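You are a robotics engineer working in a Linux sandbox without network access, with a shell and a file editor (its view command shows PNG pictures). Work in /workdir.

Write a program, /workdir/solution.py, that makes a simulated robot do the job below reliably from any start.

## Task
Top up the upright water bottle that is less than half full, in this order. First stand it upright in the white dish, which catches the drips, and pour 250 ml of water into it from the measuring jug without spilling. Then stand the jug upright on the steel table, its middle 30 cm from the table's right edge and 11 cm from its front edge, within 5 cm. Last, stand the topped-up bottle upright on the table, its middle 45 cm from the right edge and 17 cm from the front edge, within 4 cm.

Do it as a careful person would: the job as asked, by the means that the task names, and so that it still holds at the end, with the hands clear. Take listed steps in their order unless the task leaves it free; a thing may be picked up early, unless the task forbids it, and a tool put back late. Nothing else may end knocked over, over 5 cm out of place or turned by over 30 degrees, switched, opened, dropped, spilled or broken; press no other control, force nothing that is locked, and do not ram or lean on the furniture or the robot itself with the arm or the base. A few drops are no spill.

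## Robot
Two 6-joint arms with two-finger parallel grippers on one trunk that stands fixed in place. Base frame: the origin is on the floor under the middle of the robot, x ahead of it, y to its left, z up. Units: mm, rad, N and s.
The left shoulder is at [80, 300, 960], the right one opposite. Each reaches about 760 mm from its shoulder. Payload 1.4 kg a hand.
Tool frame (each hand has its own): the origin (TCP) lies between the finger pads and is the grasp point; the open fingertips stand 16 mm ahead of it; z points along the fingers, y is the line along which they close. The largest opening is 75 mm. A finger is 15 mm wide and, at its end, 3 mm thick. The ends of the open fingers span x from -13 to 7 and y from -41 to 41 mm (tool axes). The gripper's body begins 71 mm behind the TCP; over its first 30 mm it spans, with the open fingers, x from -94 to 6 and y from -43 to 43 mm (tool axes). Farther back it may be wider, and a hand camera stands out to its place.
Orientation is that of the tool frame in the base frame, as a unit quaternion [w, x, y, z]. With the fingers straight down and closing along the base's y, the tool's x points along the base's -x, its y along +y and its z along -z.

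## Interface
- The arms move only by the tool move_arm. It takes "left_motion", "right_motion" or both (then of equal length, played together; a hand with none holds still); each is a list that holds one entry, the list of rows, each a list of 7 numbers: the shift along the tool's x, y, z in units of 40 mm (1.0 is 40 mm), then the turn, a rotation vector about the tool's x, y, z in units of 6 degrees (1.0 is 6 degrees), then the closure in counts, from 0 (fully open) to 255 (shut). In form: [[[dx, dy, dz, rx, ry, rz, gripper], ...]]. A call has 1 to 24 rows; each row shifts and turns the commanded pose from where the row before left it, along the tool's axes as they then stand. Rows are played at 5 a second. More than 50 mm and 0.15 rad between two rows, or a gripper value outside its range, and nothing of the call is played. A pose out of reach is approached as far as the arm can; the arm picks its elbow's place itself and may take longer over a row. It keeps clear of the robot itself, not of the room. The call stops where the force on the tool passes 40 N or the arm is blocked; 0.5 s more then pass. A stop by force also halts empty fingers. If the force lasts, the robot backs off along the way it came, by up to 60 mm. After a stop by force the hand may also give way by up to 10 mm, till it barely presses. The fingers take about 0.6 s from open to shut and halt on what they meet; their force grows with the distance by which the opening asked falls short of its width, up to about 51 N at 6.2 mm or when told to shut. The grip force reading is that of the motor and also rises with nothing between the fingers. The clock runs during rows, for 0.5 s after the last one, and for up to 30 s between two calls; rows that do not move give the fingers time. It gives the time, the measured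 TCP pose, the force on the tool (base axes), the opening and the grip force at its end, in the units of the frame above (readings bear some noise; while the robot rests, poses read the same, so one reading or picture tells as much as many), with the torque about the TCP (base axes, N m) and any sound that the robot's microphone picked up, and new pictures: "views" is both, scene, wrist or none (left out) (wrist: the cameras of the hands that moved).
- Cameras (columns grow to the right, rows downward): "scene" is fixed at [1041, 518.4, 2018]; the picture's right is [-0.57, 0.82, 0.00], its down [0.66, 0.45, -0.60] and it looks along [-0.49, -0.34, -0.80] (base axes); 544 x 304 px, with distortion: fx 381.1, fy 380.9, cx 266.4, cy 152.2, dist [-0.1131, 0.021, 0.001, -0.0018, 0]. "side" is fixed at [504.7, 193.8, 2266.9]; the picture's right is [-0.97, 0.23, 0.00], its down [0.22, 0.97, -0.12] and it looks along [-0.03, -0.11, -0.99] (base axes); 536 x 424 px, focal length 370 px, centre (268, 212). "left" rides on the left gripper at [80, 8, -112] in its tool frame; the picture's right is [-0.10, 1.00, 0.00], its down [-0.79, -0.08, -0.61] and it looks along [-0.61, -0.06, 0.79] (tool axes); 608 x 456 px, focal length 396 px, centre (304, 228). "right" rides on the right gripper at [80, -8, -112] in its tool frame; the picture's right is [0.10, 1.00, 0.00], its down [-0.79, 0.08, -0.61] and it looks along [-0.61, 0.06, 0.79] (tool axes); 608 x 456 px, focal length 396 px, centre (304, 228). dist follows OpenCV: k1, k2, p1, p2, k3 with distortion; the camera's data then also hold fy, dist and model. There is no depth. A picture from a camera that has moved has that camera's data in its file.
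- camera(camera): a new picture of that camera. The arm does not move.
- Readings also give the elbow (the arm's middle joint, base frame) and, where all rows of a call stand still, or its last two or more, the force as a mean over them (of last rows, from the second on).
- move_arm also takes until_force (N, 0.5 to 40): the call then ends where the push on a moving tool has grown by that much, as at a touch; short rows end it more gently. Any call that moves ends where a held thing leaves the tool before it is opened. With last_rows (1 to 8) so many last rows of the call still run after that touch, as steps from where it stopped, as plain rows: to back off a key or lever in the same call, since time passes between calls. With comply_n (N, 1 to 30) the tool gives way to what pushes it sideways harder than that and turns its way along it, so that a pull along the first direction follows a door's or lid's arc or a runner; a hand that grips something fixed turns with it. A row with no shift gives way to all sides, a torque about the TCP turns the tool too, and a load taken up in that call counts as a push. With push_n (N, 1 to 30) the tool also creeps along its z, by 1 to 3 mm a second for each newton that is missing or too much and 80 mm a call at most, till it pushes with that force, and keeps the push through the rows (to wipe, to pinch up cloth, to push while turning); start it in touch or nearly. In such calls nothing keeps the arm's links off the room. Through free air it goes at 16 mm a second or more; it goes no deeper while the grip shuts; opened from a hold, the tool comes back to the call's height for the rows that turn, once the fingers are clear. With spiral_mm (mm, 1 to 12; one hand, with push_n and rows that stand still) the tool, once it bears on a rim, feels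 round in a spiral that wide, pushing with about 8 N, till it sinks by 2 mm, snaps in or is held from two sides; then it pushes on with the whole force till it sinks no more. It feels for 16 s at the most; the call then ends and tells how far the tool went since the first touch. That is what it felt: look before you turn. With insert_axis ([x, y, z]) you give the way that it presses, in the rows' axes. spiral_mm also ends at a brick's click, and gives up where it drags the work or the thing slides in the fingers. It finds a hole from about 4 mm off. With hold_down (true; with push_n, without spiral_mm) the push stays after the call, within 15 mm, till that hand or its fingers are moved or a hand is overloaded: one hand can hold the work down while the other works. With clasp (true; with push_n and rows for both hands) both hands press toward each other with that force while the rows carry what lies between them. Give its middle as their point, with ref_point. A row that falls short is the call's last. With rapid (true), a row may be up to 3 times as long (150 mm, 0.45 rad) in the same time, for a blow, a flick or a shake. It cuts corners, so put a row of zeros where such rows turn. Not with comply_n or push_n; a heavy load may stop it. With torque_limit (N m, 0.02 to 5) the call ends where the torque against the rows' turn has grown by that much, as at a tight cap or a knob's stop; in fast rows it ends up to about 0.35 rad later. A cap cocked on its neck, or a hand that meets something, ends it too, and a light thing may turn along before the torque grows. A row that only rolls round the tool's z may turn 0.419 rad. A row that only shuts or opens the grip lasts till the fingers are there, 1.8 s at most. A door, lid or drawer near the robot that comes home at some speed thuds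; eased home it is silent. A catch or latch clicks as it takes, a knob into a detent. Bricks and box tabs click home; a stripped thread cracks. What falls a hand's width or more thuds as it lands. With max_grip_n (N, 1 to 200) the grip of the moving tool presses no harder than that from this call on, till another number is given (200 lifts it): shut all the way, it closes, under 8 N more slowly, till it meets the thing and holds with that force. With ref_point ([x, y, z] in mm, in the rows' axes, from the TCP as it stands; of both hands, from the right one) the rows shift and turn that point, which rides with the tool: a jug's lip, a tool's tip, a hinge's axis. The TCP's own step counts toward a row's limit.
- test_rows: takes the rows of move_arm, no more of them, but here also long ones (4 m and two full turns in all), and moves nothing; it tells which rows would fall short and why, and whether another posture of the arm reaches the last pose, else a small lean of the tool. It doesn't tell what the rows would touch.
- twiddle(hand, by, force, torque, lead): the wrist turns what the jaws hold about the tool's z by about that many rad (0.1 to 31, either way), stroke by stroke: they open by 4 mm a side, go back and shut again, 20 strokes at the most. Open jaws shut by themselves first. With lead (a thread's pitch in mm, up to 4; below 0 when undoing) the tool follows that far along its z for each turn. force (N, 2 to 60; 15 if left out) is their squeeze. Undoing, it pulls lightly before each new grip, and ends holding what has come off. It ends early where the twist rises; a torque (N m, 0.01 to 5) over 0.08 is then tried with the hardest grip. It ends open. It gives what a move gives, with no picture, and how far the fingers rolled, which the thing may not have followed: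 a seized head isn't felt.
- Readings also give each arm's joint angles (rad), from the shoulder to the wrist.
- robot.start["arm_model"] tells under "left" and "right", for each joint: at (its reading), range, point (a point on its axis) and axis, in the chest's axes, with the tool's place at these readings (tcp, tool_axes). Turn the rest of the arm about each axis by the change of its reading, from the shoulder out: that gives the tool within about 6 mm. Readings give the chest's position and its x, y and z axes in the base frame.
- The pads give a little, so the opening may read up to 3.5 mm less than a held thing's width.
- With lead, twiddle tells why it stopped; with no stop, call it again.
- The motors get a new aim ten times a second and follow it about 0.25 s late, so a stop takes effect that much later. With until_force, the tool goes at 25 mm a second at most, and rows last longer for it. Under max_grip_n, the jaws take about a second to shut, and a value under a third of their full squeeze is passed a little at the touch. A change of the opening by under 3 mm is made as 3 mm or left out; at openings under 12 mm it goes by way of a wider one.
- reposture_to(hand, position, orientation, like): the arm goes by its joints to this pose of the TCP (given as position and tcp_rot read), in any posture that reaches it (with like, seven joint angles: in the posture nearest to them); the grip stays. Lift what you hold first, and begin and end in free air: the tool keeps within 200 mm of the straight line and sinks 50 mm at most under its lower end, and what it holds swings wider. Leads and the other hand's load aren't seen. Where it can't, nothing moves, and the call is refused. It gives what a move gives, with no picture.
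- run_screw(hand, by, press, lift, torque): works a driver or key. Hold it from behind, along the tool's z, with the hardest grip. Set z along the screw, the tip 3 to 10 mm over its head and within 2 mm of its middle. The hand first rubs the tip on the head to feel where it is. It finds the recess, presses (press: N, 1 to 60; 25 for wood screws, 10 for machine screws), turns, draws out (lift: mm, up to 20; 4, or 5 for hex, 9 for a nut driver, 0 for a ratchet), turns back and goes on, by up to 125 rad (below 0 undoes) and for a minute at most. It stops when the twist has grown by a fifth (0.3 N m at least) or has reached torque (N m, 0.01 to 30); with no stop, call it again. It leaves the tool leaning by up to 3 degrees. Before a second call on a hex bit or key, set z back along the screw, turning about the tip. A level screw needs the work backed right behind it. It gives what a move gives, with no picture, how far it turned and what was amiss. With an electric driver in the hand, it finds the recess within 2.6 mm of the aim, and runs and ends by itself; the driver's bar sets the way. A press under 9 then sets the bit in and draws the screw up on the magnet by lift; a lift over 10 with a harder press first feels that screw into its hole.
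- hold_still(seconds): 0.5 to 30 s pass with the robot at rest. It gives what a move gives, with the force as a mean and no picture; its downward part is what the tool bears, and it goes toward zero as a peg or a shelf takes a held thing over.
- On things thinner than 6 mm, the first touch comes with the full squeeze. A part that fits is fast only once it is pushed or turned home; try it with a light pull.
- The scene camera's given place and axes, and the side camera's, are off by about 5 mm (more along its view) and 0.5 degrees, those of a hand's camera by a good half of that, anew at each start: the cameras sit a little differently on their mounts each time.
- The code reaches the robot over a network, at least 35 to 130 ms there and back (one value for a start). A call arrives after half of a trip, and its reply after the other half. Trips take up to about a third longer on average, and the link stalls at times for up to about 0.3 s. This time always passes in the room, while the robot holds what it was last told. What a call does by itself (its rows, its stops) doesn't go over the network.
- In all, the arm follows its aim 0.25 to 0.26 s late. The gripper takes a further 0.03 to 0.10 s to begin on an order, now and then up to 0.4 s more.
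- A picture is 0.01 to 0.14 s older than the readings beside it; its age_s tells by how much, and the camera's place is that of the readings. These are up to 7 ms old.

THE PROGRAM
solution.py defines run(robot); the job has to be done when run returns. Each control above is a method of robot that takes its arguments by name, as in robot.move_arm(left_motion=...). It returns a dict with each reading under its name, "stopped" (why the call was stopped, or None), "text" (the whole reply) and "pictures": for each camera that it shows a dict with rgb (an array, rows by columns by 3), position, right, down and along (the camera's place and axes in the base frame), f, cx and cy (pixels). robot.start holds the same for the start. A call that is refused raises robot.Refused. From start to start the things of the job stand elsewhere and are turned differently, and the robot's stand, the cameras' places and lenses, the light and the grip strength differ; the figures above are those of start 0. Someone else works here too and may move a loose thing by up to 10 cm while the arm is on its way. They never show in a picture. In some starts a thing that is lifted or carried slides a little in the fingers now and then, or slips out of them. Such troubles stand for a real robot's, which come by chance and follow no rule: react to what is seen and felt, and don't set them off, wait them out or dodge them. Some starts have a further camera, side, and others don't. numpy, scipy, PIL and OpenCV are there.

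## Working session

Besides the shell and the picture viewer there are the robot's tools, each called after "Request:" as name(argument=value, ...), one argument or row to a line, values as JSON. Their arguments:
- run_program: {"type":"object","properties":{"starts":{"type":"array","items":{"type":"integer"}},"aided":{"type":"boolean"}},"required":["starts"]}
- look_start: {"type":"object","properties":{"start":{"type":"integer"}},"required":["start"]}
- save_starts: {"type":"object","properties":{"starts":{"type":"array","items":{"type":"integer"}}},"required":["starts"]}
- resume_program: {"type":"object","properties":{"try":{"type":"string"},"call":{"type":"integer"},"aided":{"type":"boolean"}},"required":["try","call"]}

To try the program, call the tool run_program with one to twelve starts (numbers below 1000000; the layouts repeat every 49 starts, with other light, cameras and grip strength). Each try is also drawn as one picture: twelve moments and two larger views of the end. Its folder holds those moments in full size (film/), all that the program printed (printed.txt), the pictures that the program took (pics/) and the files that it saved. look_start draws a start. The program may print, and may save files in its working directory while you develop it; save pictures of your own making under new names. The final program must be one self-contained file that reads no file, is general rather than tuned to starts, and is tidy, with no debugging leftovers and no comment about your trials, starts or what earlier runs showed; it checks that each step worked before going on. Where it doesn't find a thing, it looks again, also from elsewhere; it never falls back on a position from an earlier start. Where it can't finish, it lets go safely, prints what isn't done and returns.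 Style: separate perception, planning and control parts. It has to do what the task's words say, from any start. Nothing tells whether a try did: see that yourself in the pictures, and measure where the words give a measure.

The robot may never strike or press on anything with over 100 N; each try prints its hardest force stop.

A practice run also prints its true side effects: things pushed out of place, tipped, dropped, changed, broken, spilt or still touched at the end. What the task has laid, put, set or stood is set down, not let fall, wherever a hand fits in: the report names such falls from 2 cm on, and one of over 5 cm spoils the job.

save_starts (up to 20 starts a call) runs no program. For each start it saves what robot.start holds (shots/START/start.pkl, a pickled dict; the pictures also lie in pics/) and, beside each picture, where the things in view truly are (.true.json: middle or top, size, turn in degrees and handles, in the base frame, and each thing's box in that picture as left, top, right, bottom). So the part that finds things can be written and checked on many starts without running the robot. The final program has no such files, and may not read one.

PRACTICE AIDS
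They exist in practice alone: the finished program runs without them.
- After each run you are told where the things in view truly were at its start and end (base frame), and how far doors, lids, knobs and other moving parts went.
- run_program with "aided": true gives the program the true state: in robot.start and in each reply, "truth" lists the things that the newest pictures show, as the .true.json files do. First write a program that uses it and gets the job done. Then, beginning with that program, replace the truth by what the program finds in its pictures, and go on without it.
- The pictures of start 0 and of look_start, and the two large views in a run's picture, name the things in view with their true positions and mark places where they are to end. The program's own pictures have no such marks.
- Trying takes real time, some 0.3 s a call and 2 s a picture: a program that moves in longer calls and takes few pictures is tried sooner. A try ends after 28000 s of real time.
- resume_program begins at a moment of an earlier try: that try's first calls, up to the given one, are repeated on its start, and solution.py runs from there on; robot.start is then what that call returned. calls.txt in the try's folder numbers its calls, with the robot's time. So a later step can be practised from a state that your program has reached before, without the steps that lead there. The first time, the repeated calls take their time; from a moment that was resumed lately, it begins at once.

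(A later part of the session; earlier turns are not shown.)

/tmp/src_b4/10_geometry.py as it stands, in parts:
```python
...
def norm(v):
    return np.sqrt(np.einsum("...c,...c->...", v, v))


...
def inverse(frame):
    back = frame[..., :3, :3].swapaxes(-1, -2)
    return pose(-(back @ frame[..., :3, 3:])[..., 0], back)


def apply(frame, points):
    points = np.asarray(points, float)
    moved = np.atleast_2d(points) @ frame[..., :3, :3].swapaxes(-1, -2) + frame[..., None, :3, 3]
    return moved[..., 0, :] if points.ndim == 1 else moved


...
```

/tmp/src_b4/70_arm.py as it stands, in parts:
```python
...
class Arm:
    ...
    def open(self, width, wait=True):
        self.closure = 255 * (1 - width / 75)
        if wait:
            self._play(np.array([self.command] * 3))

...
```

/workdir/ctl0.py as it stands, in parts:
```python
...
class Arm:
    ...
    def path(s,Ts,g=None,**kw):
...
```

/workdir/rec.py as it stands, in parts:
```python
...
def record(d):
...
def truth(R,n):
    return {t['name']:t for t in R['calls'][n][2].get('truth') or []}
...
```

View /workdir/v/a.png

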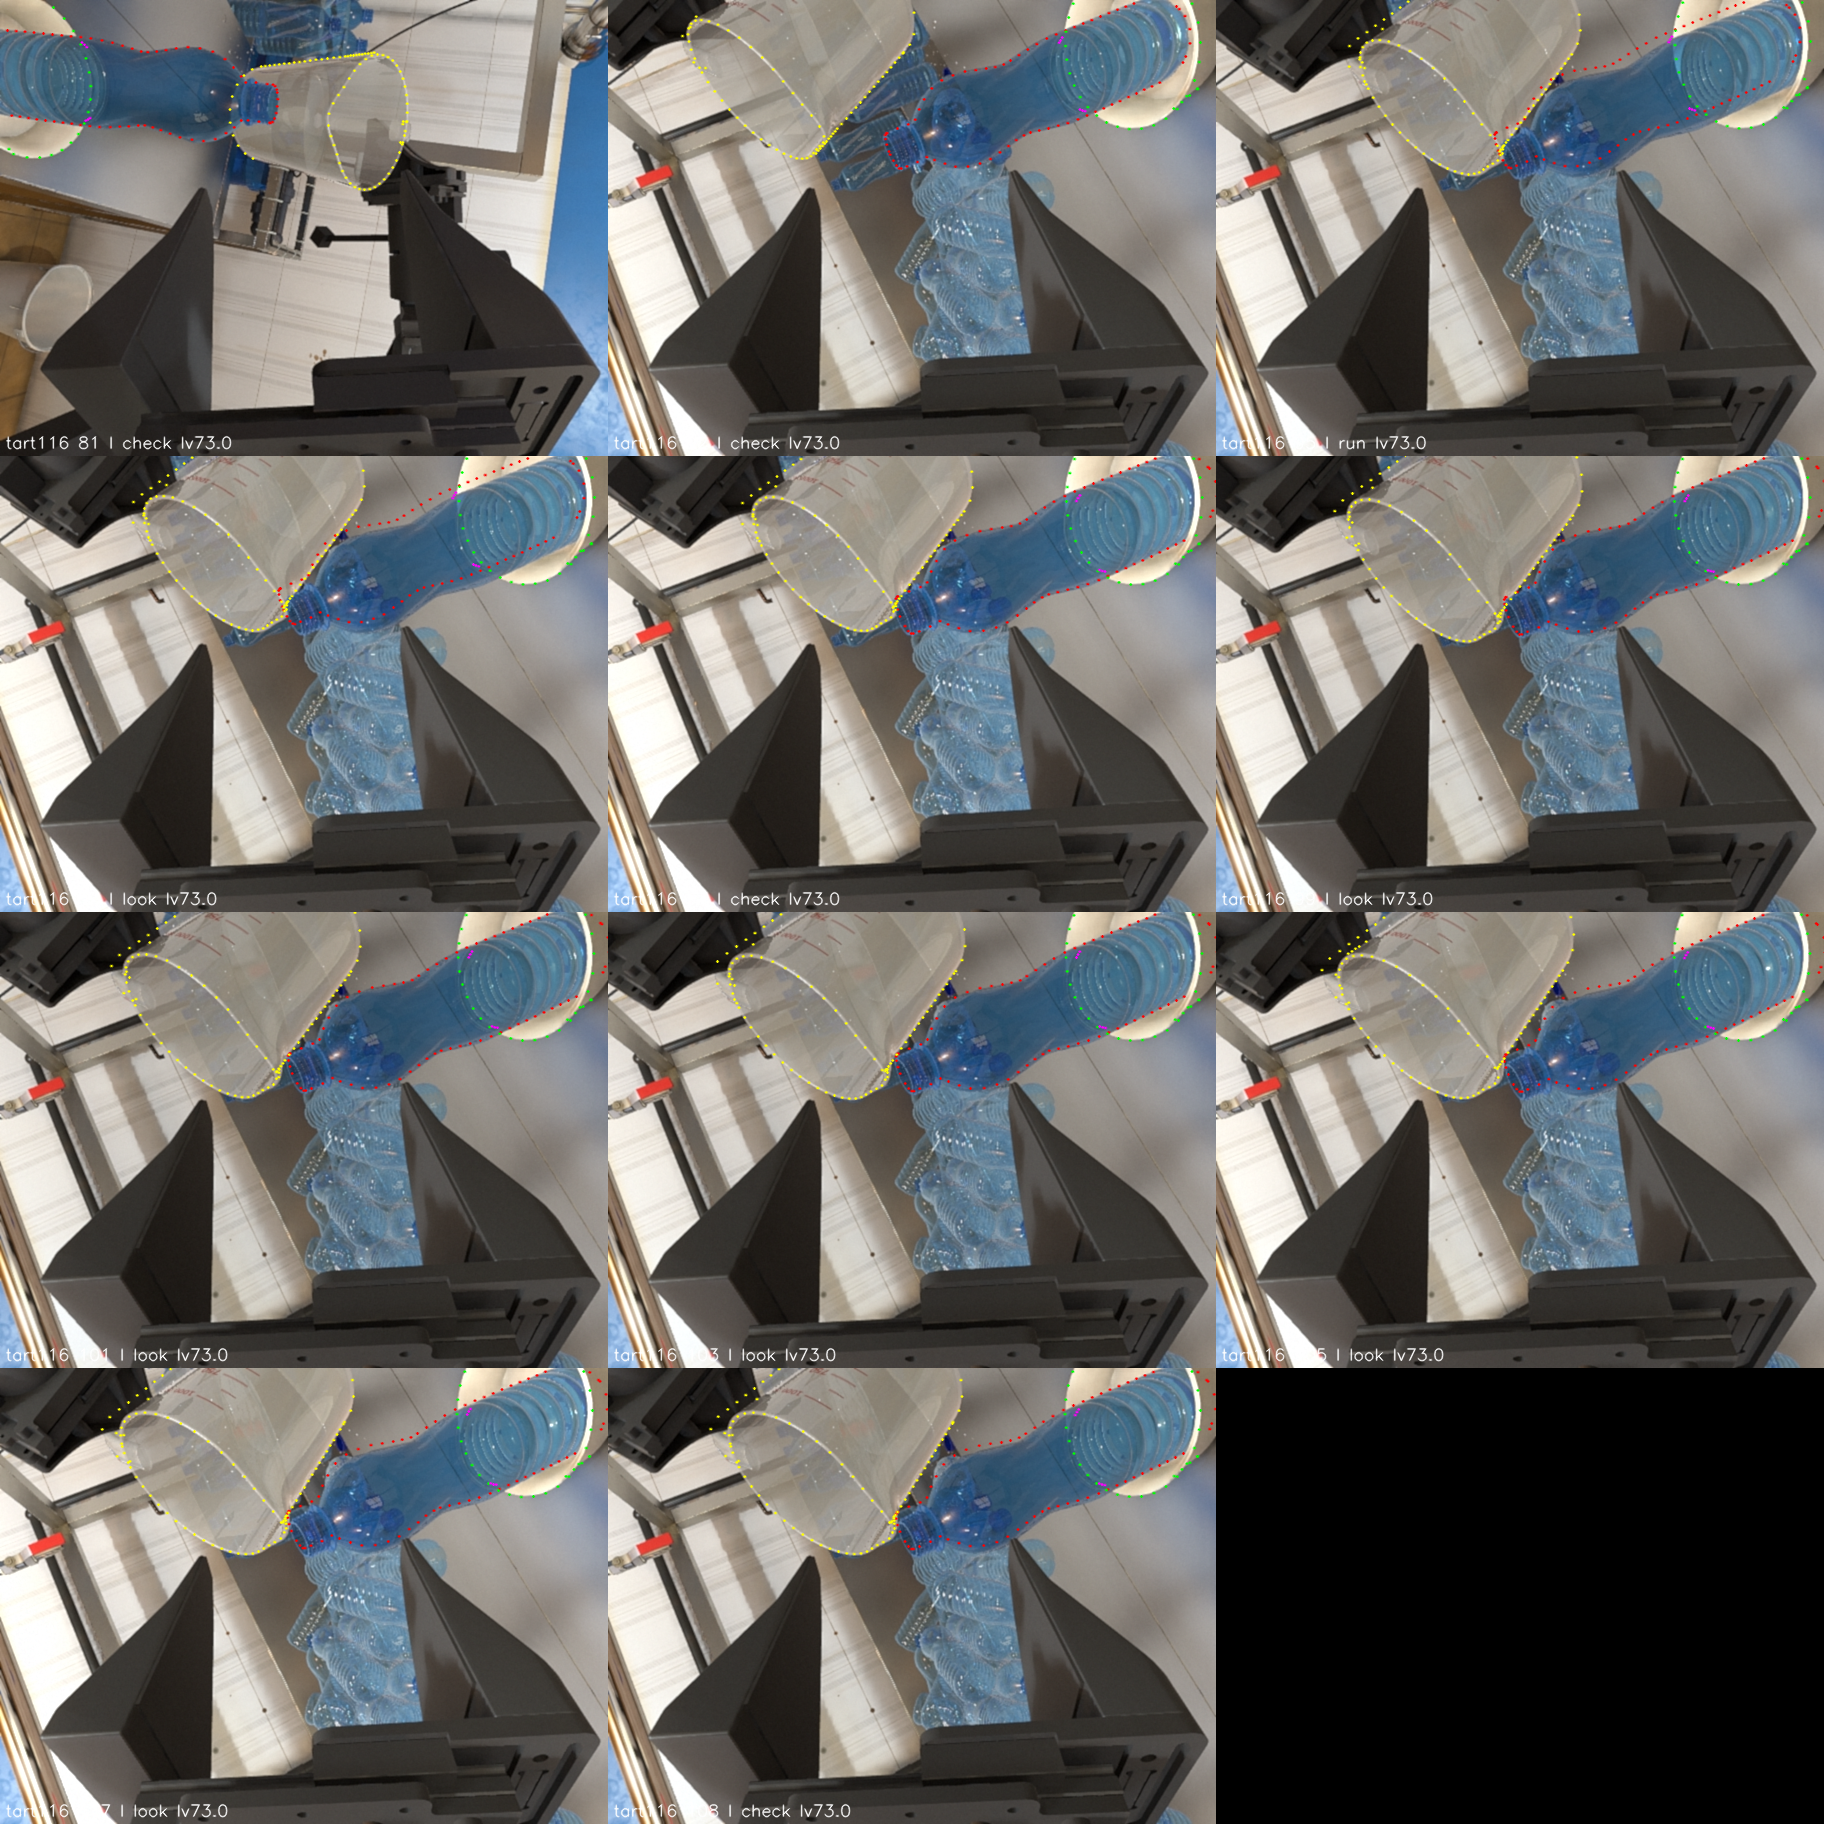

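```bash
cd /workdir && cat src/50_world.py && sed -n 1,428p src/60_plan.py
```

```text
# ======================================================================================
# Perception: one estimate of the things' poses and of the errors of both arms
# ======================================================================================

TABLE_HEIGHT = 890.0


def variances(shift, turn):
    """The covariance of a pose from its standard deviations in mm and degrees."""
    return np.diag(np.r_[np.broadcast_to(shift, 3), rad(np.broadcast_to(turn, 3))] ** 2)


class Limb:
    """One arm: its readings, its load, and the errors of its base, joints, play and camera mount."""
    BASE, JOINTS, PLAY, MOUNT = (slice(k, k + 6) for k in range(0, 24, 6))
    PLAY_SPREAD = variances(2, 0.4)
    SPREAD = block_diag(variances(5, 0.5), np.diag(rad([0.8, 1, 1, 2.6, 2.3, 2.7]) ** 2), PLAY_SPREAD,
                        variances(2.5, 0.4))
    WRIST_DROOP, UNREAD_SAG = rad(1.5), 0.1
    FINGER_BALLS = np.array([(0, 2, 7, 9), (-6, 5, -14, 16), (-20, 4, -46, 28)])  # x, y, z, radius
    HAND_BALLS = np.array([(-44, 0, -100, 58), (83, 0, -121, 30), (35, 0, -120, 30), (-43, 0, -165, 45)])

    def __init__(self, hand, start, block):
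        self.hand, self.block = hand, block
        chest = pose(start["chest position"], nearest_rotation(np.transpose(start["chest axes"])))
        self.chain = Chain(start["arm_model"][hand], chest)
        self.shoulder = self.chain.points[0]
        self.error = np.zeros(24)
        self.error[self.JOINTS][3] = self.WRIST_DROOP
        self.weight, self.centre = 0.0, np.zeros(3)
        self.lead = 0.0  # of the command, to bear the weight
        self.read(start)
        self.lens = Picture(hand, start["pictures"][hand])
        self.mount = inverse(self.chain.forward(self.posture)[0]) @ self.lens.frame

    def read(self, reply):
        self.posture = np.array(reply[self.hand + "_joint angles"])[Chain.JOINTS]
        self.opening, self.squeeze = reply[self.hand + "_gripper_width"], reply[self.hand + "_finger_force"]

    def _part(self, which):
        return nudged(np.eye(4), self.error[which])

    def _base(self):
        return pose(self.shoulder) @ self._part(self.BASE) @ pose(-self.shoulder)

    def _offsets(self, posture):
        sag = self.weight * self.chain.sag(posture, self.centre) if self.weight else 0
        return self.error[self.JOINTS] - self.UNREAD_SAG * sag

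    def _forward(self, posture):
        posture = self.posture if posture is None else posture
        tool, points, axes = self.chain.forward(posture + self._offsets(posture))
        return self._base() @ tool @ self._part(self.PLAY), points, axes

    def tool(self, posture=None):
        """Where the tool truly is at a read posture, by default the present one."""
        return self._forward(posture)[0]

    def camera(self, posture=None):
        return self.tool(posture) @ self.mount @ self._part(self.MOUNT)

    def solve(self, tools):
        """The postures that have to be read for these true tool poses, and their misses."""
        postures, misses = self.chain.solve(inverse(self._base()) @ tools @ inverse(self._part(self.PLAY)))
        return postures - self._offsets(postures), misses

    def balls(self, posture=None, opening=None):
        """Balls that enclose the hand and the arm."""
        tool, points, _ = self._forward(posture)
        finger = self.FINGER_BALLS + (0, (self.opening if opening is None else opening) / 2, 0, 0)
        hand = np.r_[finger, finger * (1, -1, 1, 1), self.HAND_BALLS]
        elbow, wrist = points[..., 2, :], points[..., 3, :]
        arm = [wrist + (elbow - wrist) * share for share in (0, 0.33, 0.67, 1)]
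        return Balls(np.concatenate([apply(tool, hand[:, :3]), np.stack(arm, -2)], -2), np.r_[hand[:, 3], [48] * 4])

    def effects(self, on_camera):
        """How each error moves the tool, or the camera, along the room's axes."""
        tool, points, axes = self._forward(None)
        return np.c_[adjoint(pose(self.shoulder)), np.c_[np.cross(points, axes), axes].T, adjoint(tool),
                     adjoint(self.camera()) * on_camera]


class Thing:
    """A thing's frame is given in the room, or in the tool of the limb that holds it."""

    def __init__(self, name, shape, block):
        self.name, self.shape, self.block = name, shape, block
        self.frame, self.holder = np.eye(4), None
        self.found = self.sure = False
        self.first_eye = None  # from where it was found, till a look from elsewhere confirms it

    @property
    def pose(self):
        return self.holder.tool() @ self.frame if self.holder else self.frame

    @property
    def spot(self):
        return origin(self.pose)

    def sighted(self, eye, anew):
        if anew and not self.holder:
            self.found, self.sure, self.first_eye = True, False, eye
        elif self.shape is not BARE_JUG and (self.first_eye is None or norm(eye - self.first_eye) > 80):
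            self.sure, self.first_eye = True, None

    def slide(self, size):
        """The covariance of a held thing's slide, which turns it about the fingers."""
        lever = adjoint(inverse(self.frame))
        return size ** 2 * lever @ variances((2.5, 0.5, 2.5), (0.6, 2.2, 2)) @ lever.T


class World:
    """An extended Kalman filter over the errors of the limbs and the poses of the things."""

    def __init__(self, start):
        self.limbs = {hand: Limb(hand, start, slice(24 * k, 24 * k + 24)) for k, hand in enumerate(HANDS)}
        shapes = {"table": TABLE, "dish": DISH, "bottle": BOTTLE, "jug": BARE_JUG}
        self.table, self.dish, self.bottle, self.jug = (
            Thing(name, shapes[name], slice(48 + 6 * k, 54 + 6 * k)) for k, name in enumerate(shapes))
        self.loose = [self.dish, self.bottle, self.jug]
        self.spread = block_diag(Limb.SPREAD, Limb.SPREAD, np.eye(24))
        self.clock = start["clock"]
        self.place(self.table, pose((475, -530, TABLE_HEIGHT)), variances((80, 80, 0.2), (0.02, 0.02, 0.1)))
        self.table.found = False

    def other(self, limb):
        return next(other for other in self.limbs.values() if other is not limb)

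    def held_by(self, limb):
        return next((thing for thing in self.loose if thing.holder is limb), None)

    def read(self, reply):
        """Takes new readings. As an arm moves, its play changes and its load may shift."""
        self.clock = reply["clock"]
        for limb in self.limbs.values():
            before = limb.posture
            limb.read(reply)
            kept = np.exp(-norm(limb.posture - before) / 0.7)
            play = np.arange(len(self.spread))[limb.block][Limb.PLAY]
            limb.error[Limb.PLAY] *= kept
            self.spread[play] *= kept
            self.spread[:, play] *= kept
            self.spread[np.ix_(play, play)] += (1 - kept ** 2) * Limb.PLAY_SPREAD
            if self.held_by(limb):
                self.loosen(self.held_by(limb), (1 - kept) * self.held_by(limb).slide(0.7))

    def loosen(self, thing, spread):
        self.spread[thing.block, thing.block] += spread

    def place(self, thing, frame, spread, holder=None):
        """Sets a thing's pose anew, with no ties to the other estimates."""
        thing.frame, thing.holder, thing.found, thing.sure = frame, holder, True, holder is not None
        self.spread[thing.block], self.spread[:, thing.block] = 0, 0
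        self.loosen(thing, spread)

    def stand(self, thing, spot, yaw, deviation):
        """Notes that a thing stands near this spot: on the table, or the bottle in the dish."""
        height = TABLE_HEIGHT + (DISH.FLOOR[2] if thing is self.bottle and self.over_dish(spot) else 0)
        self.place(thing, standing((spot[0], spot[1], height), yaw), variances(
            (deviation, deviation, 0.7), (0.3, 0.3, 0.5 if thing.shape.ROUND else min(deviation, 15))))

    def turn(self, thing, yaw, deviation):
        """Notes how a standing thing is turned."""
        change = standing((0, 0, 0), yaw - yaw_of(thing.frame))
        thing.frame = thing.frame @ change
        self.spread[thing.block] = adjoint(change).T @ self.spread[thing.block]
        self.spread[:, thing.block] = self.spread[:, thing.block] @ adjoint(change)
        self.loosen(thing, variances(0, (0, 0, deviation)))

    def attach(self, thing, limb, seat):
        """Notes that the fingers have shut on a thing, and have turned and centred it as at the seat,
        which is a pose of the tool in the thing's frame."""
        tool = limb.tool()
        turn = bearing(tool[:3, 1]) - bearing((thing.pose @ seat)[:3, 1])
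        frame = inverse(tool) @ standing(origin(tool), turn) @ shifted(thing.pose, -origin(tool))
        self.place(thing, shifted(frame, apply(frame, origin(seat)) * (0, -1, 0)), variances(0.5, 0.5), limb)
        self.loosen(thing, thing.slide(1))

    def over_dish(self, spot):
        return self.dish.found and apart(spot, self.dish.spot) < DISH.SLACK + 12

    def expectation(self, limb, thing):
        """The thing's pose in the limb's camera, and how each error changes it."""
        effects = np.zeros((6, len(self.spread)))
        effects[:, limb.block] -= limb.effects(on_camera=True)
        if thing.holder:
            effects[:, thing.holder.block] += thing.holder.effects(on_camera=False)
        effects = adjoint(inverse(thing.pose)) @ effects
        effects[:, thing.block] = np.eye(6)
        return inverse(limb.camera()) @ thing.pose, effects

    def forecast(self, limb, thing):
        """The thing's pose in the limb's camera, with its covariance."""
        frame, effects = self.expectation(limb, thing)
        return frame, effects @ self.spread @ effects.T + self._fit_spread(thing, frame)

    def _fit_spread(self, thing, frame, share=1.0):
        """The errors that all of a fit's points have in common; the distance is told by the size."""
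        if thing is self.table:
            return variances(0.7, 0.15)
        spread = variances(0.5, (0.5, 0.5, 0.8 if thing.holder else 2.0))
        sight = origin(inverse(frame)) * 0.006 / max(share, 0.4) ** 2
        spread[:3, :3] += np.outer(sight, sight)
        return spread

    def absorb(self, limb, thing, fit):
        total = np.zeros(len(self.spread))
        for _ in range(3):
            frame, effects = self.expectation(limb, thing)
            spread = effects @ self.spread @ effects.T + self._fit_spread(thing, frame, fit.share)
            gain = self.spread @ effects.T @ np.linalg.inv(np.eye(6) + fit.information @ spread)
            change = gain @ (fit.pull + fit.information @ (step_between(frame, fit.frame) + effects @ total)) - total
            total += change
            for each in self.limbs.values():
                each.error += change[each.block]
            for each in [self.table, *self.loose]:
                each.frame = nudged(each.frame, change[each.block])
        self.spread -= gain @ fit.information @ effects @ self.spread
        self.spread = (self.spread + self.spread.T) / 2


# ======================================================================================
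# Planning: clearances, views, routes, grips and places
# ======================================================================================

LIFT = {"bottle": 62.0, "jug": 35.0}

Grip = namedtuple("Grip", "frame seat stand_off opening force widths")
Grip.__doc__ = """The tool's poses in the thing's frame (to shut at, once shut, and to come from), the
opening to come with, the squeeze, and the range of openings that tell of a good hold."""


def unease(value, comfort):
    """0 where the value is comfortable, 1 where it is nil, and more below that."""
    return np.maximum(1 - value / comfort, 0) ** 2


def best_posture(cost, draws, width, size):
    """A search by random draws that close in on the best ones."""
    for spread in np.geomspace(width, width / 5, 7):
        best = draws[np.argsort(cost(draws))[:size // 12]]
        parents = np.repeat(best, 12, 0)
        strides = RANDOM.normal(size=(len(parents), 1)) * 0.3 * (RANDOM.permutation(parents) - parents)
        draws = np.r_[best, parents + strides + RANDOM.normal(size=parents.shape) * spread]
    return draws[np.argmin(cost(draws))]


class Room:
    """What one limb and its load have to keep clear of."""
    FURNITURE = np.array([  # boxes from the table's corner
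        [(0, -600, -900), (900, 1400, 0)],  # the table
        [(-30, -600, 0), (900, -10, 60)], [(100, -600, 0), (900, 70, 900)],  # the pump and its post
        [(285, 480, 0), (900, 1400, 130)], [(340, 370, 0), (900, 1400, 130)],  # the heap of bottles
        [(395, 0, 0), (900, 1400, 280)]])
    UNSEEN = np.array([[(-70, -60, 0), (400, 950, 240)]])
    TRUNK = np.array([[(-120, -370, 0), (130, 370, 1000)], [(-60, -60, 0), (60, 60, 2000)]])

    def __init__(self, world, limb, without=(), places=(), postures=None):
        """places are (thing, pose) pairs to come, postures those that the other limb will take.
        While a thing is missing, the hand keeps above all that may stand on the table."""
        self.limb, other = limb, world.other(limb)
        boxes = self.FURNITURE if all(thing.found for thing in world.loose) else np.r_[self.FURNITURE, self.UNSEEN]
        self.boxes = np.r_[boxes + world.table.spot, self.TRUNK]
        things = [(thing, thing.pose) for thing in world.loose
                  if thing.found and thing not in without and thing.holder is not limb]
        self.solids = [(thing.shape, inverse(frame)) for thing, frame in things + list(places)]
        postures = other.posture[None] if postures is None else postures
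        balls = other.balls(postures)
        self.arm = Balls(balls.centres.reshape(-1, 3), np.tile(balls.radii, len(postures)))

    def distance(self, points, table=True):
        boxes = self.boxes if table else self.boxes[1:]
        each = points[..., None, :]
        gaps = [box_distance(np.maximum(boxes[:, 0] - each, each - boxes[:, 1])).min(-1)]
        gaps += [shape.distance(apply(back, points)) for shape, back in self.solids]
        if len(self.arm.radii):
            gaps.append((pair_distances(points, self.arm.centres) - self.arm.radii).min(-1))
        return np.min(gaps, 0)

    def clearance(self, postures, opening=75.0, table=True):
        balls = self.limb.balls(postures, opening)
        return (self.distance(balls.centres, table) - balls.radii).min(-1)

    def load_clearance(self, thing, frames):
        return self.distance(apply(frames, thing.shape.skin), table=False).min(-1)

    def strain(self, tools, opening, weight=0.0, centre=np.zeros(3)):
        """0 for tool poses that are easily reached and free, 1 or more for those that can't be used.
        The grips are high enough to clear the table."""
        chain = self.limb.chain
        postures, misses = self.limb.solve(tools)
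        margin = np.minimum(chain.margin(postures), chain.margin(postures + weight * chain.sag(postures, centre)))
        gaps = self.clearance(postures, opening, table=False)
        return np.minimum(misses / 2 + unease(margin, 0.2) + unease(gaps, 25), 10)
< truncated lines 295-404 >
...pi + self.BAR_TURN, rad(2.2), 1, rad(14)) @ pose((0, 0, 7))
        self.handle_grip = Grip(frame, frame, frame @ pose((0, 0, -80)), 42, 200, (6, 17))

    def room(self, limb, *without):
        return Room(self.world, limb, without, postures=NOWHERE)

    def _held_strain(self, room, thing, frames, grips, weight):
        return room.strain(frames @ grips, 25, weight, apply(inverse(grips), self.CENTRES[thing.name]))

    @staticmethod
    def _pinch(point, outward, slant, side, pitch):
        """A tool that closes across a slanted wall, coming along it from one side."""
        lean = pose(axes=rotation((0, slant, 0)))
        return standing(point, outward) @ lean @ tool_pose((0, 0, 0), side * np.pi / 2, pitch)

    def _rim_pinches(self, shape, angles, sides, pitches):
        radius, height = shape.RIM
        points = heading(angles) * radius + np.outer(height - 5 * np.tan(pitches), UP)
        return self._pinch(points, angles, shape.SLANT, sides, pitches) @ pose((0, 0, 4))

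    # ----- the dish

    def dish_stroke(self, spot):
        """The limb, the pinch of the rim and the end pose that best slide the dish to a spot. A far rim
        is pinched askew; the dish swings into line then, and is turned back on its way."""
        dish, options = self.world.dish, []
        angles, sides, pitches, skews = combinations(
            rad(np.arange(0, 360, 15)), (-1, 1), rad([39, 48, 58]), rad([0, 14, 28]))
        seats = self._rim_pinches(DISH, angles, sides, pitches)
        grips = pose(origin(seats), rotation(np.outer(sides * skews, UP)) @ seats[:, :3, :3])
        stand_offs = shifted(grips @ pose((0, 0, -25)), UP * 30)
        swung, end = dish.pose @ grips @ inverse(seats), pose(spot)
        tools = [dish.pose @ stand_offs, dish.pose @ grips, line_between(swung, end, 2)[:, 0] @ seats,
                 end @ seats, end @ seats @ inverse(grips) @ stand_offs]
        for limb in self.world.limbs.values():
            room = self.room(limb, dish)
            strains = np.max([room.strain(each, 42) for each in tools], 0)
            costs = strains + 0.8 * skews + 0.1 * (pitches < rad(45)) + unease(room.load_clearance(dish, swung), 12)
            best = np.argmin(costs)
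            options.append((costs[best], strains[best], limb, best))
        _, strain, limb, best = min(options, key=lambda option: option[0])
        if strain > 2:
            raise Setback("the dish is out of reach")
        return limb, Grip(grips[best], seats[best], stand_offs[best], 42, 20, (1, 14)), end

    # ----- the bottle

    def neck_grip(self, spot, weight):
        """The limb and the grip that best take the bottle to this spot."""
        bottle, options = self.world.bottle, []
        for limb in self.world.limbs.values():
            room = self.room(limb, bottle)
            for pitch in self.NECK_PITCHES:
                tools = self._neck_tools(limb, bottle.spot, pitch)
                costs = self._neck_costs(room, bottle.spot, tools, weight)
                later = self._neck_costs(room, spot, self._neck_tools(limb, spot, pitch), weight)
                options.append((costs.min() + later.min() + 0.3 * (self.NECK_PITCHES[0] - pitch), limb,
                                inverse(bottle.pose) @ tools[np.argmin(costs)]))
        cost, limb, frame = min(options, key=lambda option: option[0])
        if cost > 8:
            raise Setback("the bottle or its place is out of reach")
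        return limb, Grip(frame, frame, frame @ pose((0, 0, -80)), 75, 25, (18, 36))

    def _neck_tools(self, limb, spot, pitch):
        return tool_pose(spot + UP * self.NECK_HEIGHT, bearing(spot - limb.shoulder) + self.NECK_TURNS, pitch)

    def _neck_costs(self, room, spot, tools, weight):
        centres = apply(inverse(tools), spot + self.CENTRES["bottle"])
        azimuths = wrap(bearing(tools[:, :3, 2]) - bearing(spot - room.limb.shoulder))
        return (room.strain(tools, 75, weight, centres) + room.strain(tools @ pose((0, 0, -80)), 75)
                + 0.3 * room.strain(shifted(tools, UP * LIFT["bottle"]), 25, weight, centres) + 0.2 * azimuths ** 2)

    def bottle_pose(self, spot):
        """The held bottle's upright pose at a spot, turned to suit the limb."""
        bottle = self.world.bottle
        limb, grip = bottle.holder, inverse(bottle.frame)
        frames = standing(spot, bearing(spot - limb.shoulder) + self.NECK_TURNS - bearing(grip[:3, 2]))
        return frames[np.argmin(self._neck_costs(self.room(limb, bottle), spot, frames @ grip, limb.weight))]

    # ----- the jug

    def handle_strain(self, frames, doubt=rad(4)):
        """How hard it is to lift the jug by its handle at these poses, if it may be turned by so much more."""
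        room, grip, jug = self.room(self.pourer, self.world.jug), self.handle_grip, self.world.jug
        frames = frames[..., None, :, :] @ standing((0, 0, 0), np.array([-doubt, doubt]))
        return np.max([
            room.strain(frames @ grip.stand_off, grip.opening), room.strain(frames @ grip.frame, grip.opening),
            self._held_strain(room, jug, shifted(frames, UP * LIFT["jug"]), grip.frame, self.JUG_WEIGHT)], (0, -1))

    def jug_stroke(self):
        """A pinch of the rim, and the path on which it slides the jug so that the handle can be taken."""
        jug = self.world.jug
        room = self.room(self.pourer, jug)
        angles, sides, pitches = combinations(rad(np.r_[-135:-30:15, 45:150:15]), (-1, 1), rad([15, 25, 40, 55]))
        grips = self._rim_pinches(JUG, angles, sides, pitches)
        strains = np.maximum(room.strain(jug.pose @ grips, 42), room.strain(jug.pose @ shifted(grips, UP * 55), 42))
        strains += 0.4 * (pitches < rad(20))
        usable = np.argsort(strains)[:np.clip((strains < 0.7).sum(), 1, 36)]
        grips, strains = grips[usable], strains[usable]

        paths, costs = self._jug_paths(room)
        totals = costs[:, None] + strains + 3 * self._held_strain(room, jug, paths[:, -1:], grips, self.SLIDING_LOAD)
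        best = np.unravel_index(np.argsort(totals, None)[:80], totals.shape)
        paths, grips = paths[best[0]], grips[best[1]]
        tools = paths @ grips[:, None]
        strains = np.maximum(room.strain(tools, 10).max(1), room.strain(shifted(tools[:, -1], UP * 55), 42))
        pick = np.argmin(totals[best] + 3 * strains)
        if strains[pick] > 1 or norm(step_between(jug.pose, paths[pick, -1])) < 0.1:
            raise Setback("the jug can't be turned to the hand")
        return Grip(grips[pick], grips[pick], shifted(grips[pick], UP * 55), 42, 200, (1, 14)), paths[pick]

    def _jug_paths(self, room):
        """Ways to slide and turn the standing jug, and how ill each brings its handle to the hand."""
        jug = self.world.jug
        toward = unit((self.pourer.shoulder - jug.spot) * (1, 1, 0))
        shifts = np.r_[np.outer((0, 40, 80), toward), [(0, -50, 0), (0, 50, 0), (50, 0, 0)]]
        picks, turns = combinations(np.arange(len(shifts)), rad(np.arange(-150, 151, 15)))
        shares = np.array([0.25, 0.5, 0.75, 1])
        paths = standing(jug.spot + shifts[picks, None] * shares[:, None], yaw_of(jug.pose) + np.outer(turns, shares))
        ends = paths[:, -1]
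        left, tight = self.handle_strain(ends), self.handle_strain(ends, doubt=rad(20))
        askew = np.abs(wrap(yaw_of(ends) - bearing(origin(ends) - self.pourer.shoulder) - np.pi / 2))
        edge = origin(ends)[:, 0] - self.world.table.spot[0]
        return paths, (2 * np.minimum(left, 1) + 0.7 * np.minimum(tight, 1) + askew * np.where(left > 0.5, 1, 0.15)
                       + norm(shifts[picks]) / 200 + 0.05 * np.abs(turns)
                       + 2 * unease(room.load_clearance(jug, paths).min(1), 15)
                       + 2 * unease(edge - min(40, edge[0] - 25), 25))

    def jug_pose(self):
        """The pose at the jug's goal that suits the arm and leaves room for the bottle."""
        world, jug = self.world, self.world.jug
        goal = world.table.spot + JUG_GOAL
        xs, ys, turns = combinations((-25, 0, 25), (-30, -15, 0, 15), rad(np.arange(45, 150, 15)))
        frames = standing(goal + np.c_[xs, ys, 0 * xs], bearing(goal - self.pourer.shoulder) + turns)
        frames = frames @ pose(-JUG.MIDDLE)
        room = Room(world, self.pourer, [jug], [(world.bottle, pose(world.table.spot + BOTTLE_GOAL))], NOWHERE)
        costs = (self.handle_strain(frames) + unease(room.load_clearance(jug, frames), 45) + np.hypot(xs, ys) / 60
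                 + 0.1 * np.abs(turns - np.pi / 2))
        return frames[np.argmin(costs)]

    @classmethod
    def pouring_pose(cls, mouth, azimuth, tilt, back=0.0):
        """The jug with its lip over the mouth, as low as is safely clear of the bottle, or so far back and up."""
        turn = rotation((0, tilt, 0))
        wall = (resampled(JUG.FRONT, 2)[0] - JUG.LIP) @ turn.T - (cls.LIP_BEHIND, 0, 0)
        radii, heights = BOTTLE.samples.T
        under = np.abs(wall[:, :1]) < radii + cls.LIP_CLEARANCE / 2
        rise = np.where(under, heights - BOTTLE.MOUTH[2] - wall[:, 2:], 0).max() + cls.LIP_CLEARANCE
        lip = mouth - (cls.LIP_BEHIND + back) * heading(azimuth) + (rise + 0.6 * back) * UP
        return standing(lip, azimuth) @ pose(axes=turn) @ pose(-JUG.LIP)

    def pouring_azimuth(self, spot):
        """The direction in which the spout best points at a bottle on this spot, and the strain of that."""
        turns = rad(np.arange(45, 101, 11))
        azimuths, room = bearing(spot - self.pourer.shoulder) + turns, self.room(self.pourer, *self.world.loose)
        strains = np.max([
            self._held_strain(room, self.world.jug, self.pouring_pose(spot + BOTTLE.MOUTH, azimuths, tilt),
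                              self.handle_grip.frame, self.JUG_WEIGHT - 2.5 * tilt) for tilt in self.POUR_TILTS], 0)
        best = np.argmin(strains + 0.1 * np.abs(turns - rad(78)))
        return azimuths[best], strains[best]

    # ----- what is carried

    def carry_route(self, thing, start, end):
        """Poses that take a held thing from start to end, by a detour where that is easier."""
        limb = thing.holder
        room, grip = Room(self.world, limb), inverse(thing.frame)
        if apart(origin(start), origin(end)) < 40:
            return end[None]
        middle = line_between(start, end, 2)[0]
        detours = lattice((-100, -50, 0, 50), (-120, -60, 0, 60), (0, 50))
        vias = shifted(middle, detours)
        paths = np.concatenate([line_between(start, vias, 5), line_between(vias, end, 5)], 1)
        gaps = room.load_clearance(thing, paths)
        strains = self._held_strain(room, thing, paths, grip, limb.weight)
        best = np.argmin((unease(gaps, 20) + strains).sum(1) + norm(detours) / 100)
        if gaps[best].min() < min(0, gaps[best, 0], gaps[best, -1]) - 3:
            raise Setback(f"there is no free way for the {thing.name}")
        return paths[best]


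class Layout:
    """Plans where the dish stands for pouring and at the end, and where the bottle has room beside it.
    The dish is moved only where that is needed, and ends within its leeway."""
    TOUCHING = 93.0  # between the middles of the dish and the bottle
    BOTHER = 0.3  # the cost of moving the dish, which grows each time

    def __init__(self, world, handler):
        self.world, self.handler = world, handler
        self.drawn, self.moves = np.zeros(3), 0  # how far the robot itself has moved the dish, and how often

    def dish_spot(self, pouring, bottle_stays):
        """Where the dish should stand next, or None if it is best left where it is."""
        world, dish = self.world, self.world.dish
        spots = dish.spot + disc(160, 4)
        if bottle_stays:
            costs = self._home_costs(spots) + self._gap_costs(spots, world.bottle.spot[None])[:, 0]
        else:
            costs = self._end_costs(spots, world.table.spot + BOTTLE_GOAL + disc(BOTTLE_LEEWAY, 4)).min(1)
        if pouring:
            costs += self._pouring_costs(spots)
        room = self.handler.room(self.handler.pourer, dish)
        gaps = np.min([room.distance(dish.spot + share * (spots - dish.spot) + UP * 35, table=False)
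                       for share in (0.35, 0.7, 1)], 0) - 61
        costs[1:] += (self.BOTHER * 1.5 ** self.moves + apart(spots, dish.spot) / 1000 + unease(gaps, 12)
                      + self._standing_costs(spots, world.limbs.values(), 700)
                      + unease(apart(spots, world.table.spot + JUG_GOAL) - 90, 70))[1:]
        best = np.argmin(costs)
        return spots[best] * (1, 1, 0) + UP * TABLE_HEIGHT if best else None

    def bottle_spot(self):
        """The bottle's best spot at its goal; a free one nearby for as long as the dish is in the way."""
        world, bottle = self.world, self.world.bottle
        spots = world.table.spot + BOTTLE_GOAL + disc(130, 3)
        room = self.handler.room(self.handler.pourer, bottle, world.dish)
        limbs = [bottle.holder] if bottle.holder else world.limbs.values()
        costs = (self._end_costs(world.dish.spot[None], spots)[0] + self._standing_costs(spots, limbs, 730)
                 + 2 * unease(room.distance(spots + UP * 100, table=False) - 32, 25))
        return spots[np.argmin(costs)]

    def _standing_costs(self, spots, limbs, reach):
        """For spots near the table's edge or near the end of the limbs' reach."""
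        distances = np.min([apart(spots, limb.shoulder) for limb in limbs], 0)
        return unease(reach - distances, 50) + 2 * unease(spots[:, 0] - self.world.table.spot[0] - 35, 25)

    def _pouring_costs(self, spots):
        shoulder, dish = self.handler.pourer.shoulder, self.world.dish.spot + DISH.FLOOR
        ways, toward = np.arange(160, -41, -10), unit((shoulder - dish) * (1, 1, 0))
        strains = [self.handler.pouring_azimuth(dish + way * toward)[1] for way in ways]
        return 2 * np.interp(apart(spots, shoulder) + 6, apart(dish, shoulder) - ways, strains)

    def _home_costs(self, dishes):
        off = apart(dishes, self.world.dish.spot - self.drawn)
        return np.minimum(2 * unease(DISH_LEEWAY - off, 16), 3 + off / 100) + off / 1000

    def _gap_costs(self, dishes, bottles):
        return 3 * unease(pair_distances(dishes[:, :2], bottles[:, :2]) - self.TOUCHING, 16)

    def _end_costs(self, dishes, bottles):
        """How ill the job ends if the bottle is put on each spot while the dish stands on each. The dish
        may be moved back after that."""
        ends = self.world.dish.spot - self.drawn + disc(DISH_LEEWAY, 4)
        back = 1.5 * self.BOTHER + (self._home_costs(ends)[:, None] + self._gap_costs(ends, bottles)).min(0)
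        off = apart(bottles, self.world.table.spot + BOTTLE_GOAL)
        goal_costs = np.where(off < BOTTLE_LEEWAY - 6, 2.5 * unease(BOTTLE_LEEWAY - off, 22), 6) + off / 200
        return goal_costs + self._gap_costs(dishes, bottles) + np.minimum(self._home_costs(dishes)[:, None], back)
```

```bash
cd /workdir && export OMP_NUM_THREADS=1 OPENBLAS_NUM_THREADS=1
cat > t65.py <<'E'
"does the bottle move while pouring?"
from rec import *
for d in sorted(glob.glob('runs/02[0-9]_*')):
    if not os.path.exists(d+'/rec.pkl') or (sys.argv[1:] and not any(a in d for a in sys.argv[1:])):continue
    R=record(d);ns=[n for n,E in R['est'].items() if any(k in E['where'] for k in ('_approach','_look'))]
    if not ns:continue
    T=[];C=[]
    for n in range(ns[0],ns[-1]+1):
        t=truth(R,n).get('part-filled water bottle')
        if t:T.append((n,np.array(t.get('middle',t.get('center')))))
    D=np.array([norm((p-T[0][1])[:2]) for n,p in T])
    ls=[n for n in ns if R['est'][n]['where'].startswith(('_look','_approach'))]
    F=[inverse(R['est'][n]['cam'])@R['est'][n]['poses']['bottle'] for n in ls]
    drift=[norm(apply(f,(0,0,120))-apply(F[0],(0,0,120))) for f in F]
    miss=[l for l in open(d+'/log.txt') if '_aim<_approach' in l]
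    print(d,'true move max %.1f end %.1f'%(D.max(),D[-1]),'at',T[int(np.argmax(D>1.5))][0]-ls[0] if D.max()>1.5 else '', 'drift in cam %.1f'%max(drift), miss[-1].split('miss')[1].split(']')[0] if miss else '')
E
python3 - <<'E'
import sys;sys.argv=['x']
from rec import *
R=record('runs/022_start116');print(truth(R,95).get('part-filled water bottle'))
E
```

```text
{'name': 'part-filled water bottle', 'centre': [541.0, 13.0, 1011.0], 'size': [65.0, 62.0, 234.0], 'yaw': -164.0, 'tilt': 0, 'foot_top_z': [894.0, 1128.0]}
```

```bash
cd /workdir && export OMP_NUM_THREADS=1 OPENBLAS_NUM_THREADS=1 && sed -i "s/t.get('middle',t.get('center'))/t['centre']/" t65.py && timeout 500 python3 t65.py; cat t62.py; cat devlog.py wd.py build.sh
```

```text
runs/020_start11 true move max 0.0 end 0.0 at  drift in cam 3.4 [1. 1. 1.
runs/020_start19 true move max 2.8 end 2.2 at -1 drift in cam 3.3 [  7.   2. -12.
runs/020_start24 true move max 5.4 end 5.1 at 6 drift in cam 7.0 [1. 1. 4.
runs/020_start25 true move max 9.2 end 7.6 at -1 drift in cam 7.0 [  6.   3. -11.
runs/020_start36 true move max 5.8 end 4.5 at -1 drift in cam 5.0 [  6.   1. -15.
runs/020_start38 true move max 7.3 end 5.8 at -1 drift in cam 4.2 [  7.  -1. -15.
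runs/020_start55 true move max 9.8 end 7.2 at -1 drift in cam 6.0 [  7.   2. -11.
runs/020_start9 true move max 5.8 end 5.0 at -1 drift in cam 6.2 [ 5.  2. -5.
runs/021_start49 true move max 6.4 end 5.8 at -1 drift in cam 5.7 [  6.   3. -11.
runs/021_start51 true move max 5.1 end 3.0 at 6 drift in cam 4.5 [ 1. -1.  3.
runs/021_start52 true move max 9.2 end 9.2 at -1 drift in cam 5.3 [  6.   2. -15.
runs/021_start53 true move max 4.1 end 2.0 at 6 drift in cam 2.6 [0. 1. 4.
runs/021_start56 true move max 5.7 end 5.0 at -1 drift in cam 5.2 [  6.   1. -10.
runs/021_start57 true move max 4.1 end 2.2 at -1 drift in cam 4.0 [ 1. -0. -1.
runs/021_start59 true move max 1.0 end 0.0 at  drift in cam 2.2 [-1. -1. -0.
runs/021_start61 true move max 3.2 end 1.0 at 6 drift in cam 2.3 [ 5. -0. -8.
runs/022_start111 true move max 3.0 end 2.0 at 6 drift in cam 3.5 [-1. -0.  5.
runs/022_start113 true move max 3.0 end 2.0 at 6 drift in cam 5.7 [-1.  1.  4.
runs/022_start114 true move max 5.0 end 3.6 at -1 drift in cam 2.9 [  6.   2. -16.
runs/022_start115 true move max 5.7 end 3.6 at -1 drift in cam 3.0 [  7.   1. -20.
runs/022_start116 true move max 21.4 end 17.0 at -1 drift in cam 21.0 [  5.   2. -10.
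runs/022_start118 true move max 4.0 end 2.0 at 4 drift in cam 3.0 [-1.  0.  4.
runs/022_start120 true move max 6.4 end 6.4 at -1 drift in cam 7.3 [ 6.  1. -9.
runs/022_start124 true move max 7.1 end 5.7 at -1 drift in cam 6.0 [  7.   0. -17.
"replay Gauge + Transfer on recorded pours"
from rec import *
import re
for d in sys.argv[1:]:
    R=record('runs/'+d);rows={}
    for l in open(f'runs/{d}/log.txt'):
        m=re.match(r'\s*(\d+)\s+([\d.]+).*POUR tilt ([\d.]+)/([\d.]+)',l)
        if m:rows[int(m[1])]=[float(x) for x in m.groups()[1:]]
    refs=[n for n,E in R['est'].items() if E['where'].startswith('_approach')];E=R['est'][refs[0]]
    g=Gauge();g.level=72.;g.start(pic(R,refs[0]),inverse(E['cam'])@E['poses']['bottle']);T=Transfer(g,E['clock']);out=[];mf=0
    for n,(c,t,_) in rows.items():
        if n not in R['files'] or len(refs)>1 and n>refs[1]:continue
        P=pic(R,n);T.follow(P,rad(t),c);mf=max(mf,T.faint_looks);out.append(f'{g.poured:.0f}({g.votes(P,g.level)*10:.0f})')
    print(d,'held',T.held,'faint',mf,' '.join(out[-26:]))

# ---- dev logging
import pickle as _pk,time as _tm,traceback as _tb,sys as _sys
np.set_printoptions(precision=1,suppress=True,linewidth=200)
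def _true(ths):
    T={}
    for t in ths or []:
        n=t['name']
        if n=='measuring jug':T['jug']=(np.array(t['centre'])+14.7*heading(rad(t['yaw']+180)),t['yaw']+180,t.get('tilt'))
        if n=='part-filled water bottle':T['bottle']=(np.array(t['centre']),0,t.get('tilt'))
        if n=='dish':T['dish']=(np.array(t.get('top',t.get('centre'))),t.get('yaw',0),t.get('tilt'))
    return T
class Recorder:
    def __init__(s,robot):
        s.robot,s.start,s.Refused,s.n,s.t0=robot,robot.start,robot.Refused,0,_tm.time();s.f=open('rec.pkl','wb');s.log=open('log.txt','w');s.job=None;s.truth={};s.pending=None
        _pk.dump(robot.start,s.f)
    def say(s,*a):
        print(f'{s.n:3d} {s.job.world.clock if s.job else 0:6.1f} {_tm.time()-s.t0:5.0f}s',*a,file=s.log,flush=True)
    def flush(s):
        if s.pending is None or not s.job:return
        w=s.job.world;hand,n,where=s.pending;s.pending=None;g=s.job.gauge
        _pk.dump(('est',n,hand,dict(cam=w.limbs[hand].camera(),poses={t.name:t.pose for t in [w.table,*w.loose] if t.found},bare=w.jug.shape is BARE_JUG,level=g.level,where=where,clock=w.clock)),s.f);s.f.flush()
        out=[]
        for t in w.loose:
            if t.found:
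                c=apply(t.pose,(0,0,{'jug':72,'bottle':117,'dish':4}[t.name]));e=''
                if t.name in s.truth:
                    p,y,tl=s.truth[t.name];e=f' err{(c-p).round()}'+(f' dyaw{np.degrees(wrap(yaw_of(t.pose)-rad(y))):.0f}' if t.name=='jug' else '')+(f' tilt{np.degrees(tilt_of(t.pose)):.0f}/{tl}' if t.holder else '')
                out.append(f"{t.name}{'' if t.sure else '?'}{'*' if t.holder else ''}{t.spot.round()}{e}")
        s.say('  pic',hand[0],where,' '.join(out),f'lv{g.level or 0:.0f}')
    def __getattr__(s,name):
        def call(**kw):
            s.flush();s.n+=1
            try:r=getattr(s.robot,name)(**kw)
            except s.Refused as e:
                s.n-=1;_pk.dump(('refused',s.n,name,kw,str(e)),s.f);s.say('REFUSED',name,e);raise
            lean={k:({h:{a:b for a,b in d.items() if a!='rgb'} for h,d in v.items()} if k=='pictures' and v else v) for k,v in r.items()}
            _pk.dump(('call',s.n,name,kw,lean),s.f);s.f.flush()
            if name=='camera':
                s.truth=_true(r.get('truth'));s.pending=(kw['camera'],s.n,'<'.join(f.name for f in _tb.extract_stack()[-3:-7:-1]))
            elif s.job:
                h=kw.get('hand') or ('left' if 'left_motion' in kw else 'right');rows=len(kw[h+'_motion'][0]) if h+'_motion' in kw else 'rep'
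                l=s.job.world.limbs[h];a=s.job.hands.arms[l];q=np.array(r[h+'_joint angles'])[Chain.JOINTS]
                miss=origin(l.chain.forward(q)[0])-origin(l.chain.forward(a.goal)[0])
                snd=[x for x in r.get('text','').split('\n') if 'sound' in x.lower() or 'hear' in x.lower()]
                s.say(' ',h[0],rows,'<'.join(f.name for f in _tb.extract_stack()[-4:-8:-1]),f"miss{miss.round()} dq{np.degrees(q-a.goal)} w{r[h+'_gripper_width']} g{r[h+'_finger_force']} F{np.round(r[h+'_force'])} W{l.weight:.1f} lead{l.lead:.0f}",r['stopped'] or '',*snd)
            return r
        return call
def _trace(R,cls,names):
    for n in names.split():
        def g(self,*a,_f=getattr(cls,n),_n=n,**k):
            R.flush();R.say(_n.upper())
            try:return _f(self,*a,**k)
            except Exception as e:
                R.flush();R.say('RAISED',repr(e),'<'.join(f.name for f in _tb.extract_tb(e.__traceback__)[::-1]));raise
        g.__name__=n;setattr(cls,n,g)
def run(robot):
    Job.MOST_TRIES=3
    R=Recorder(robot);R.job=job=Job(R)
    d=_true(robot.start.get('truth')).get('dish')
    for k,code in VARIANTS.items():
        if d and np.abs(d[0][:2]-k).max()<3:exec(code);print('VARIANT',code);R.say('VARIANT',code)
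    _trace(R,Job,'find_table find_things stand_bottle_in_dish stand_bottle_on_table move_dish turn_jug take_jug pour stand_jug free_hands');_trace(R,Pour,'_stream _pause')
    def nxt(_f=job.next_step):return _f() if job.world.clock<430 else print('dev clock limit')
    job.next_step=nxt
    def absorb(limb,thing,fit,_f=job.world.absorb):
        R.say(f'     fit {thing.name} {fit.score:.2f} sh{fit.share:.2f} su{fit.surprise:.1f}');_f(limb,thing,fit)
    job.world.absorb=absorb
    def look(self,_f=Pour._look):
        m=_f(self);R.say(f'   POUR tilt {np.degrees(self.tilt):.1f}/{np.degrees(tilt_of(self.jug.pose)):.1f} dry {self.transfer.faint_looks} water {self.transfer.held:.0f} poured {self.gauge.poured:.0f} flow {self.transfer.flow:.1f} lip',standing((0,0,0),-self.azimuth)[:3,:3]@(apply(self.jug.pose,JUG.LIP)-apply(self.bottle.pose,BOTTLE.MOUTH)));return m
    Pour._look=look
    try:
        job.run()
        if EXTRA:
            R.say('EXTRA');w=job.world;l=w.limbs['right']
            job.hands.view(l,[apply(w.jug.pose,JUG.skin)],lambda e:((e[:,2]-1090)/60)**2);job.lookout.look(l,[w.jug])
            l=w.limbs['left'];job.hands.view(l,[apply(w.dish.pose,DISH.skin)],lambda e:(norm(e-w.dish.spot-(-40,0,210))/100)**2);job.lookout.look(l,[w.dish])
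    except Exception:_tb.print_exc(limit=-4,file=_sys.stdout)
    finally:R.flush();R.say('END');print(f'clock {job.world.clock:.0f} real {_tm.time()-R.t0:.0f}')
EXTRA=True

VARIANTS={}
import signal
def _timeout(*_): raise SystemExit('watchdog')
signal.signal(signal.SIGALRM,_timeout); signal.alarm(4200)
#!/bin/bash
# ./build.sh [extra dev files]  -> solution.py ; with no args the final file
cd /workdir
if [ $# -eq 0 ]; then cat src/*.py > solution.py; else cat wd.py src/*.py "$@" > solution.py; fi
python3 -m py_compile solution.py && wc -l solution.py
```

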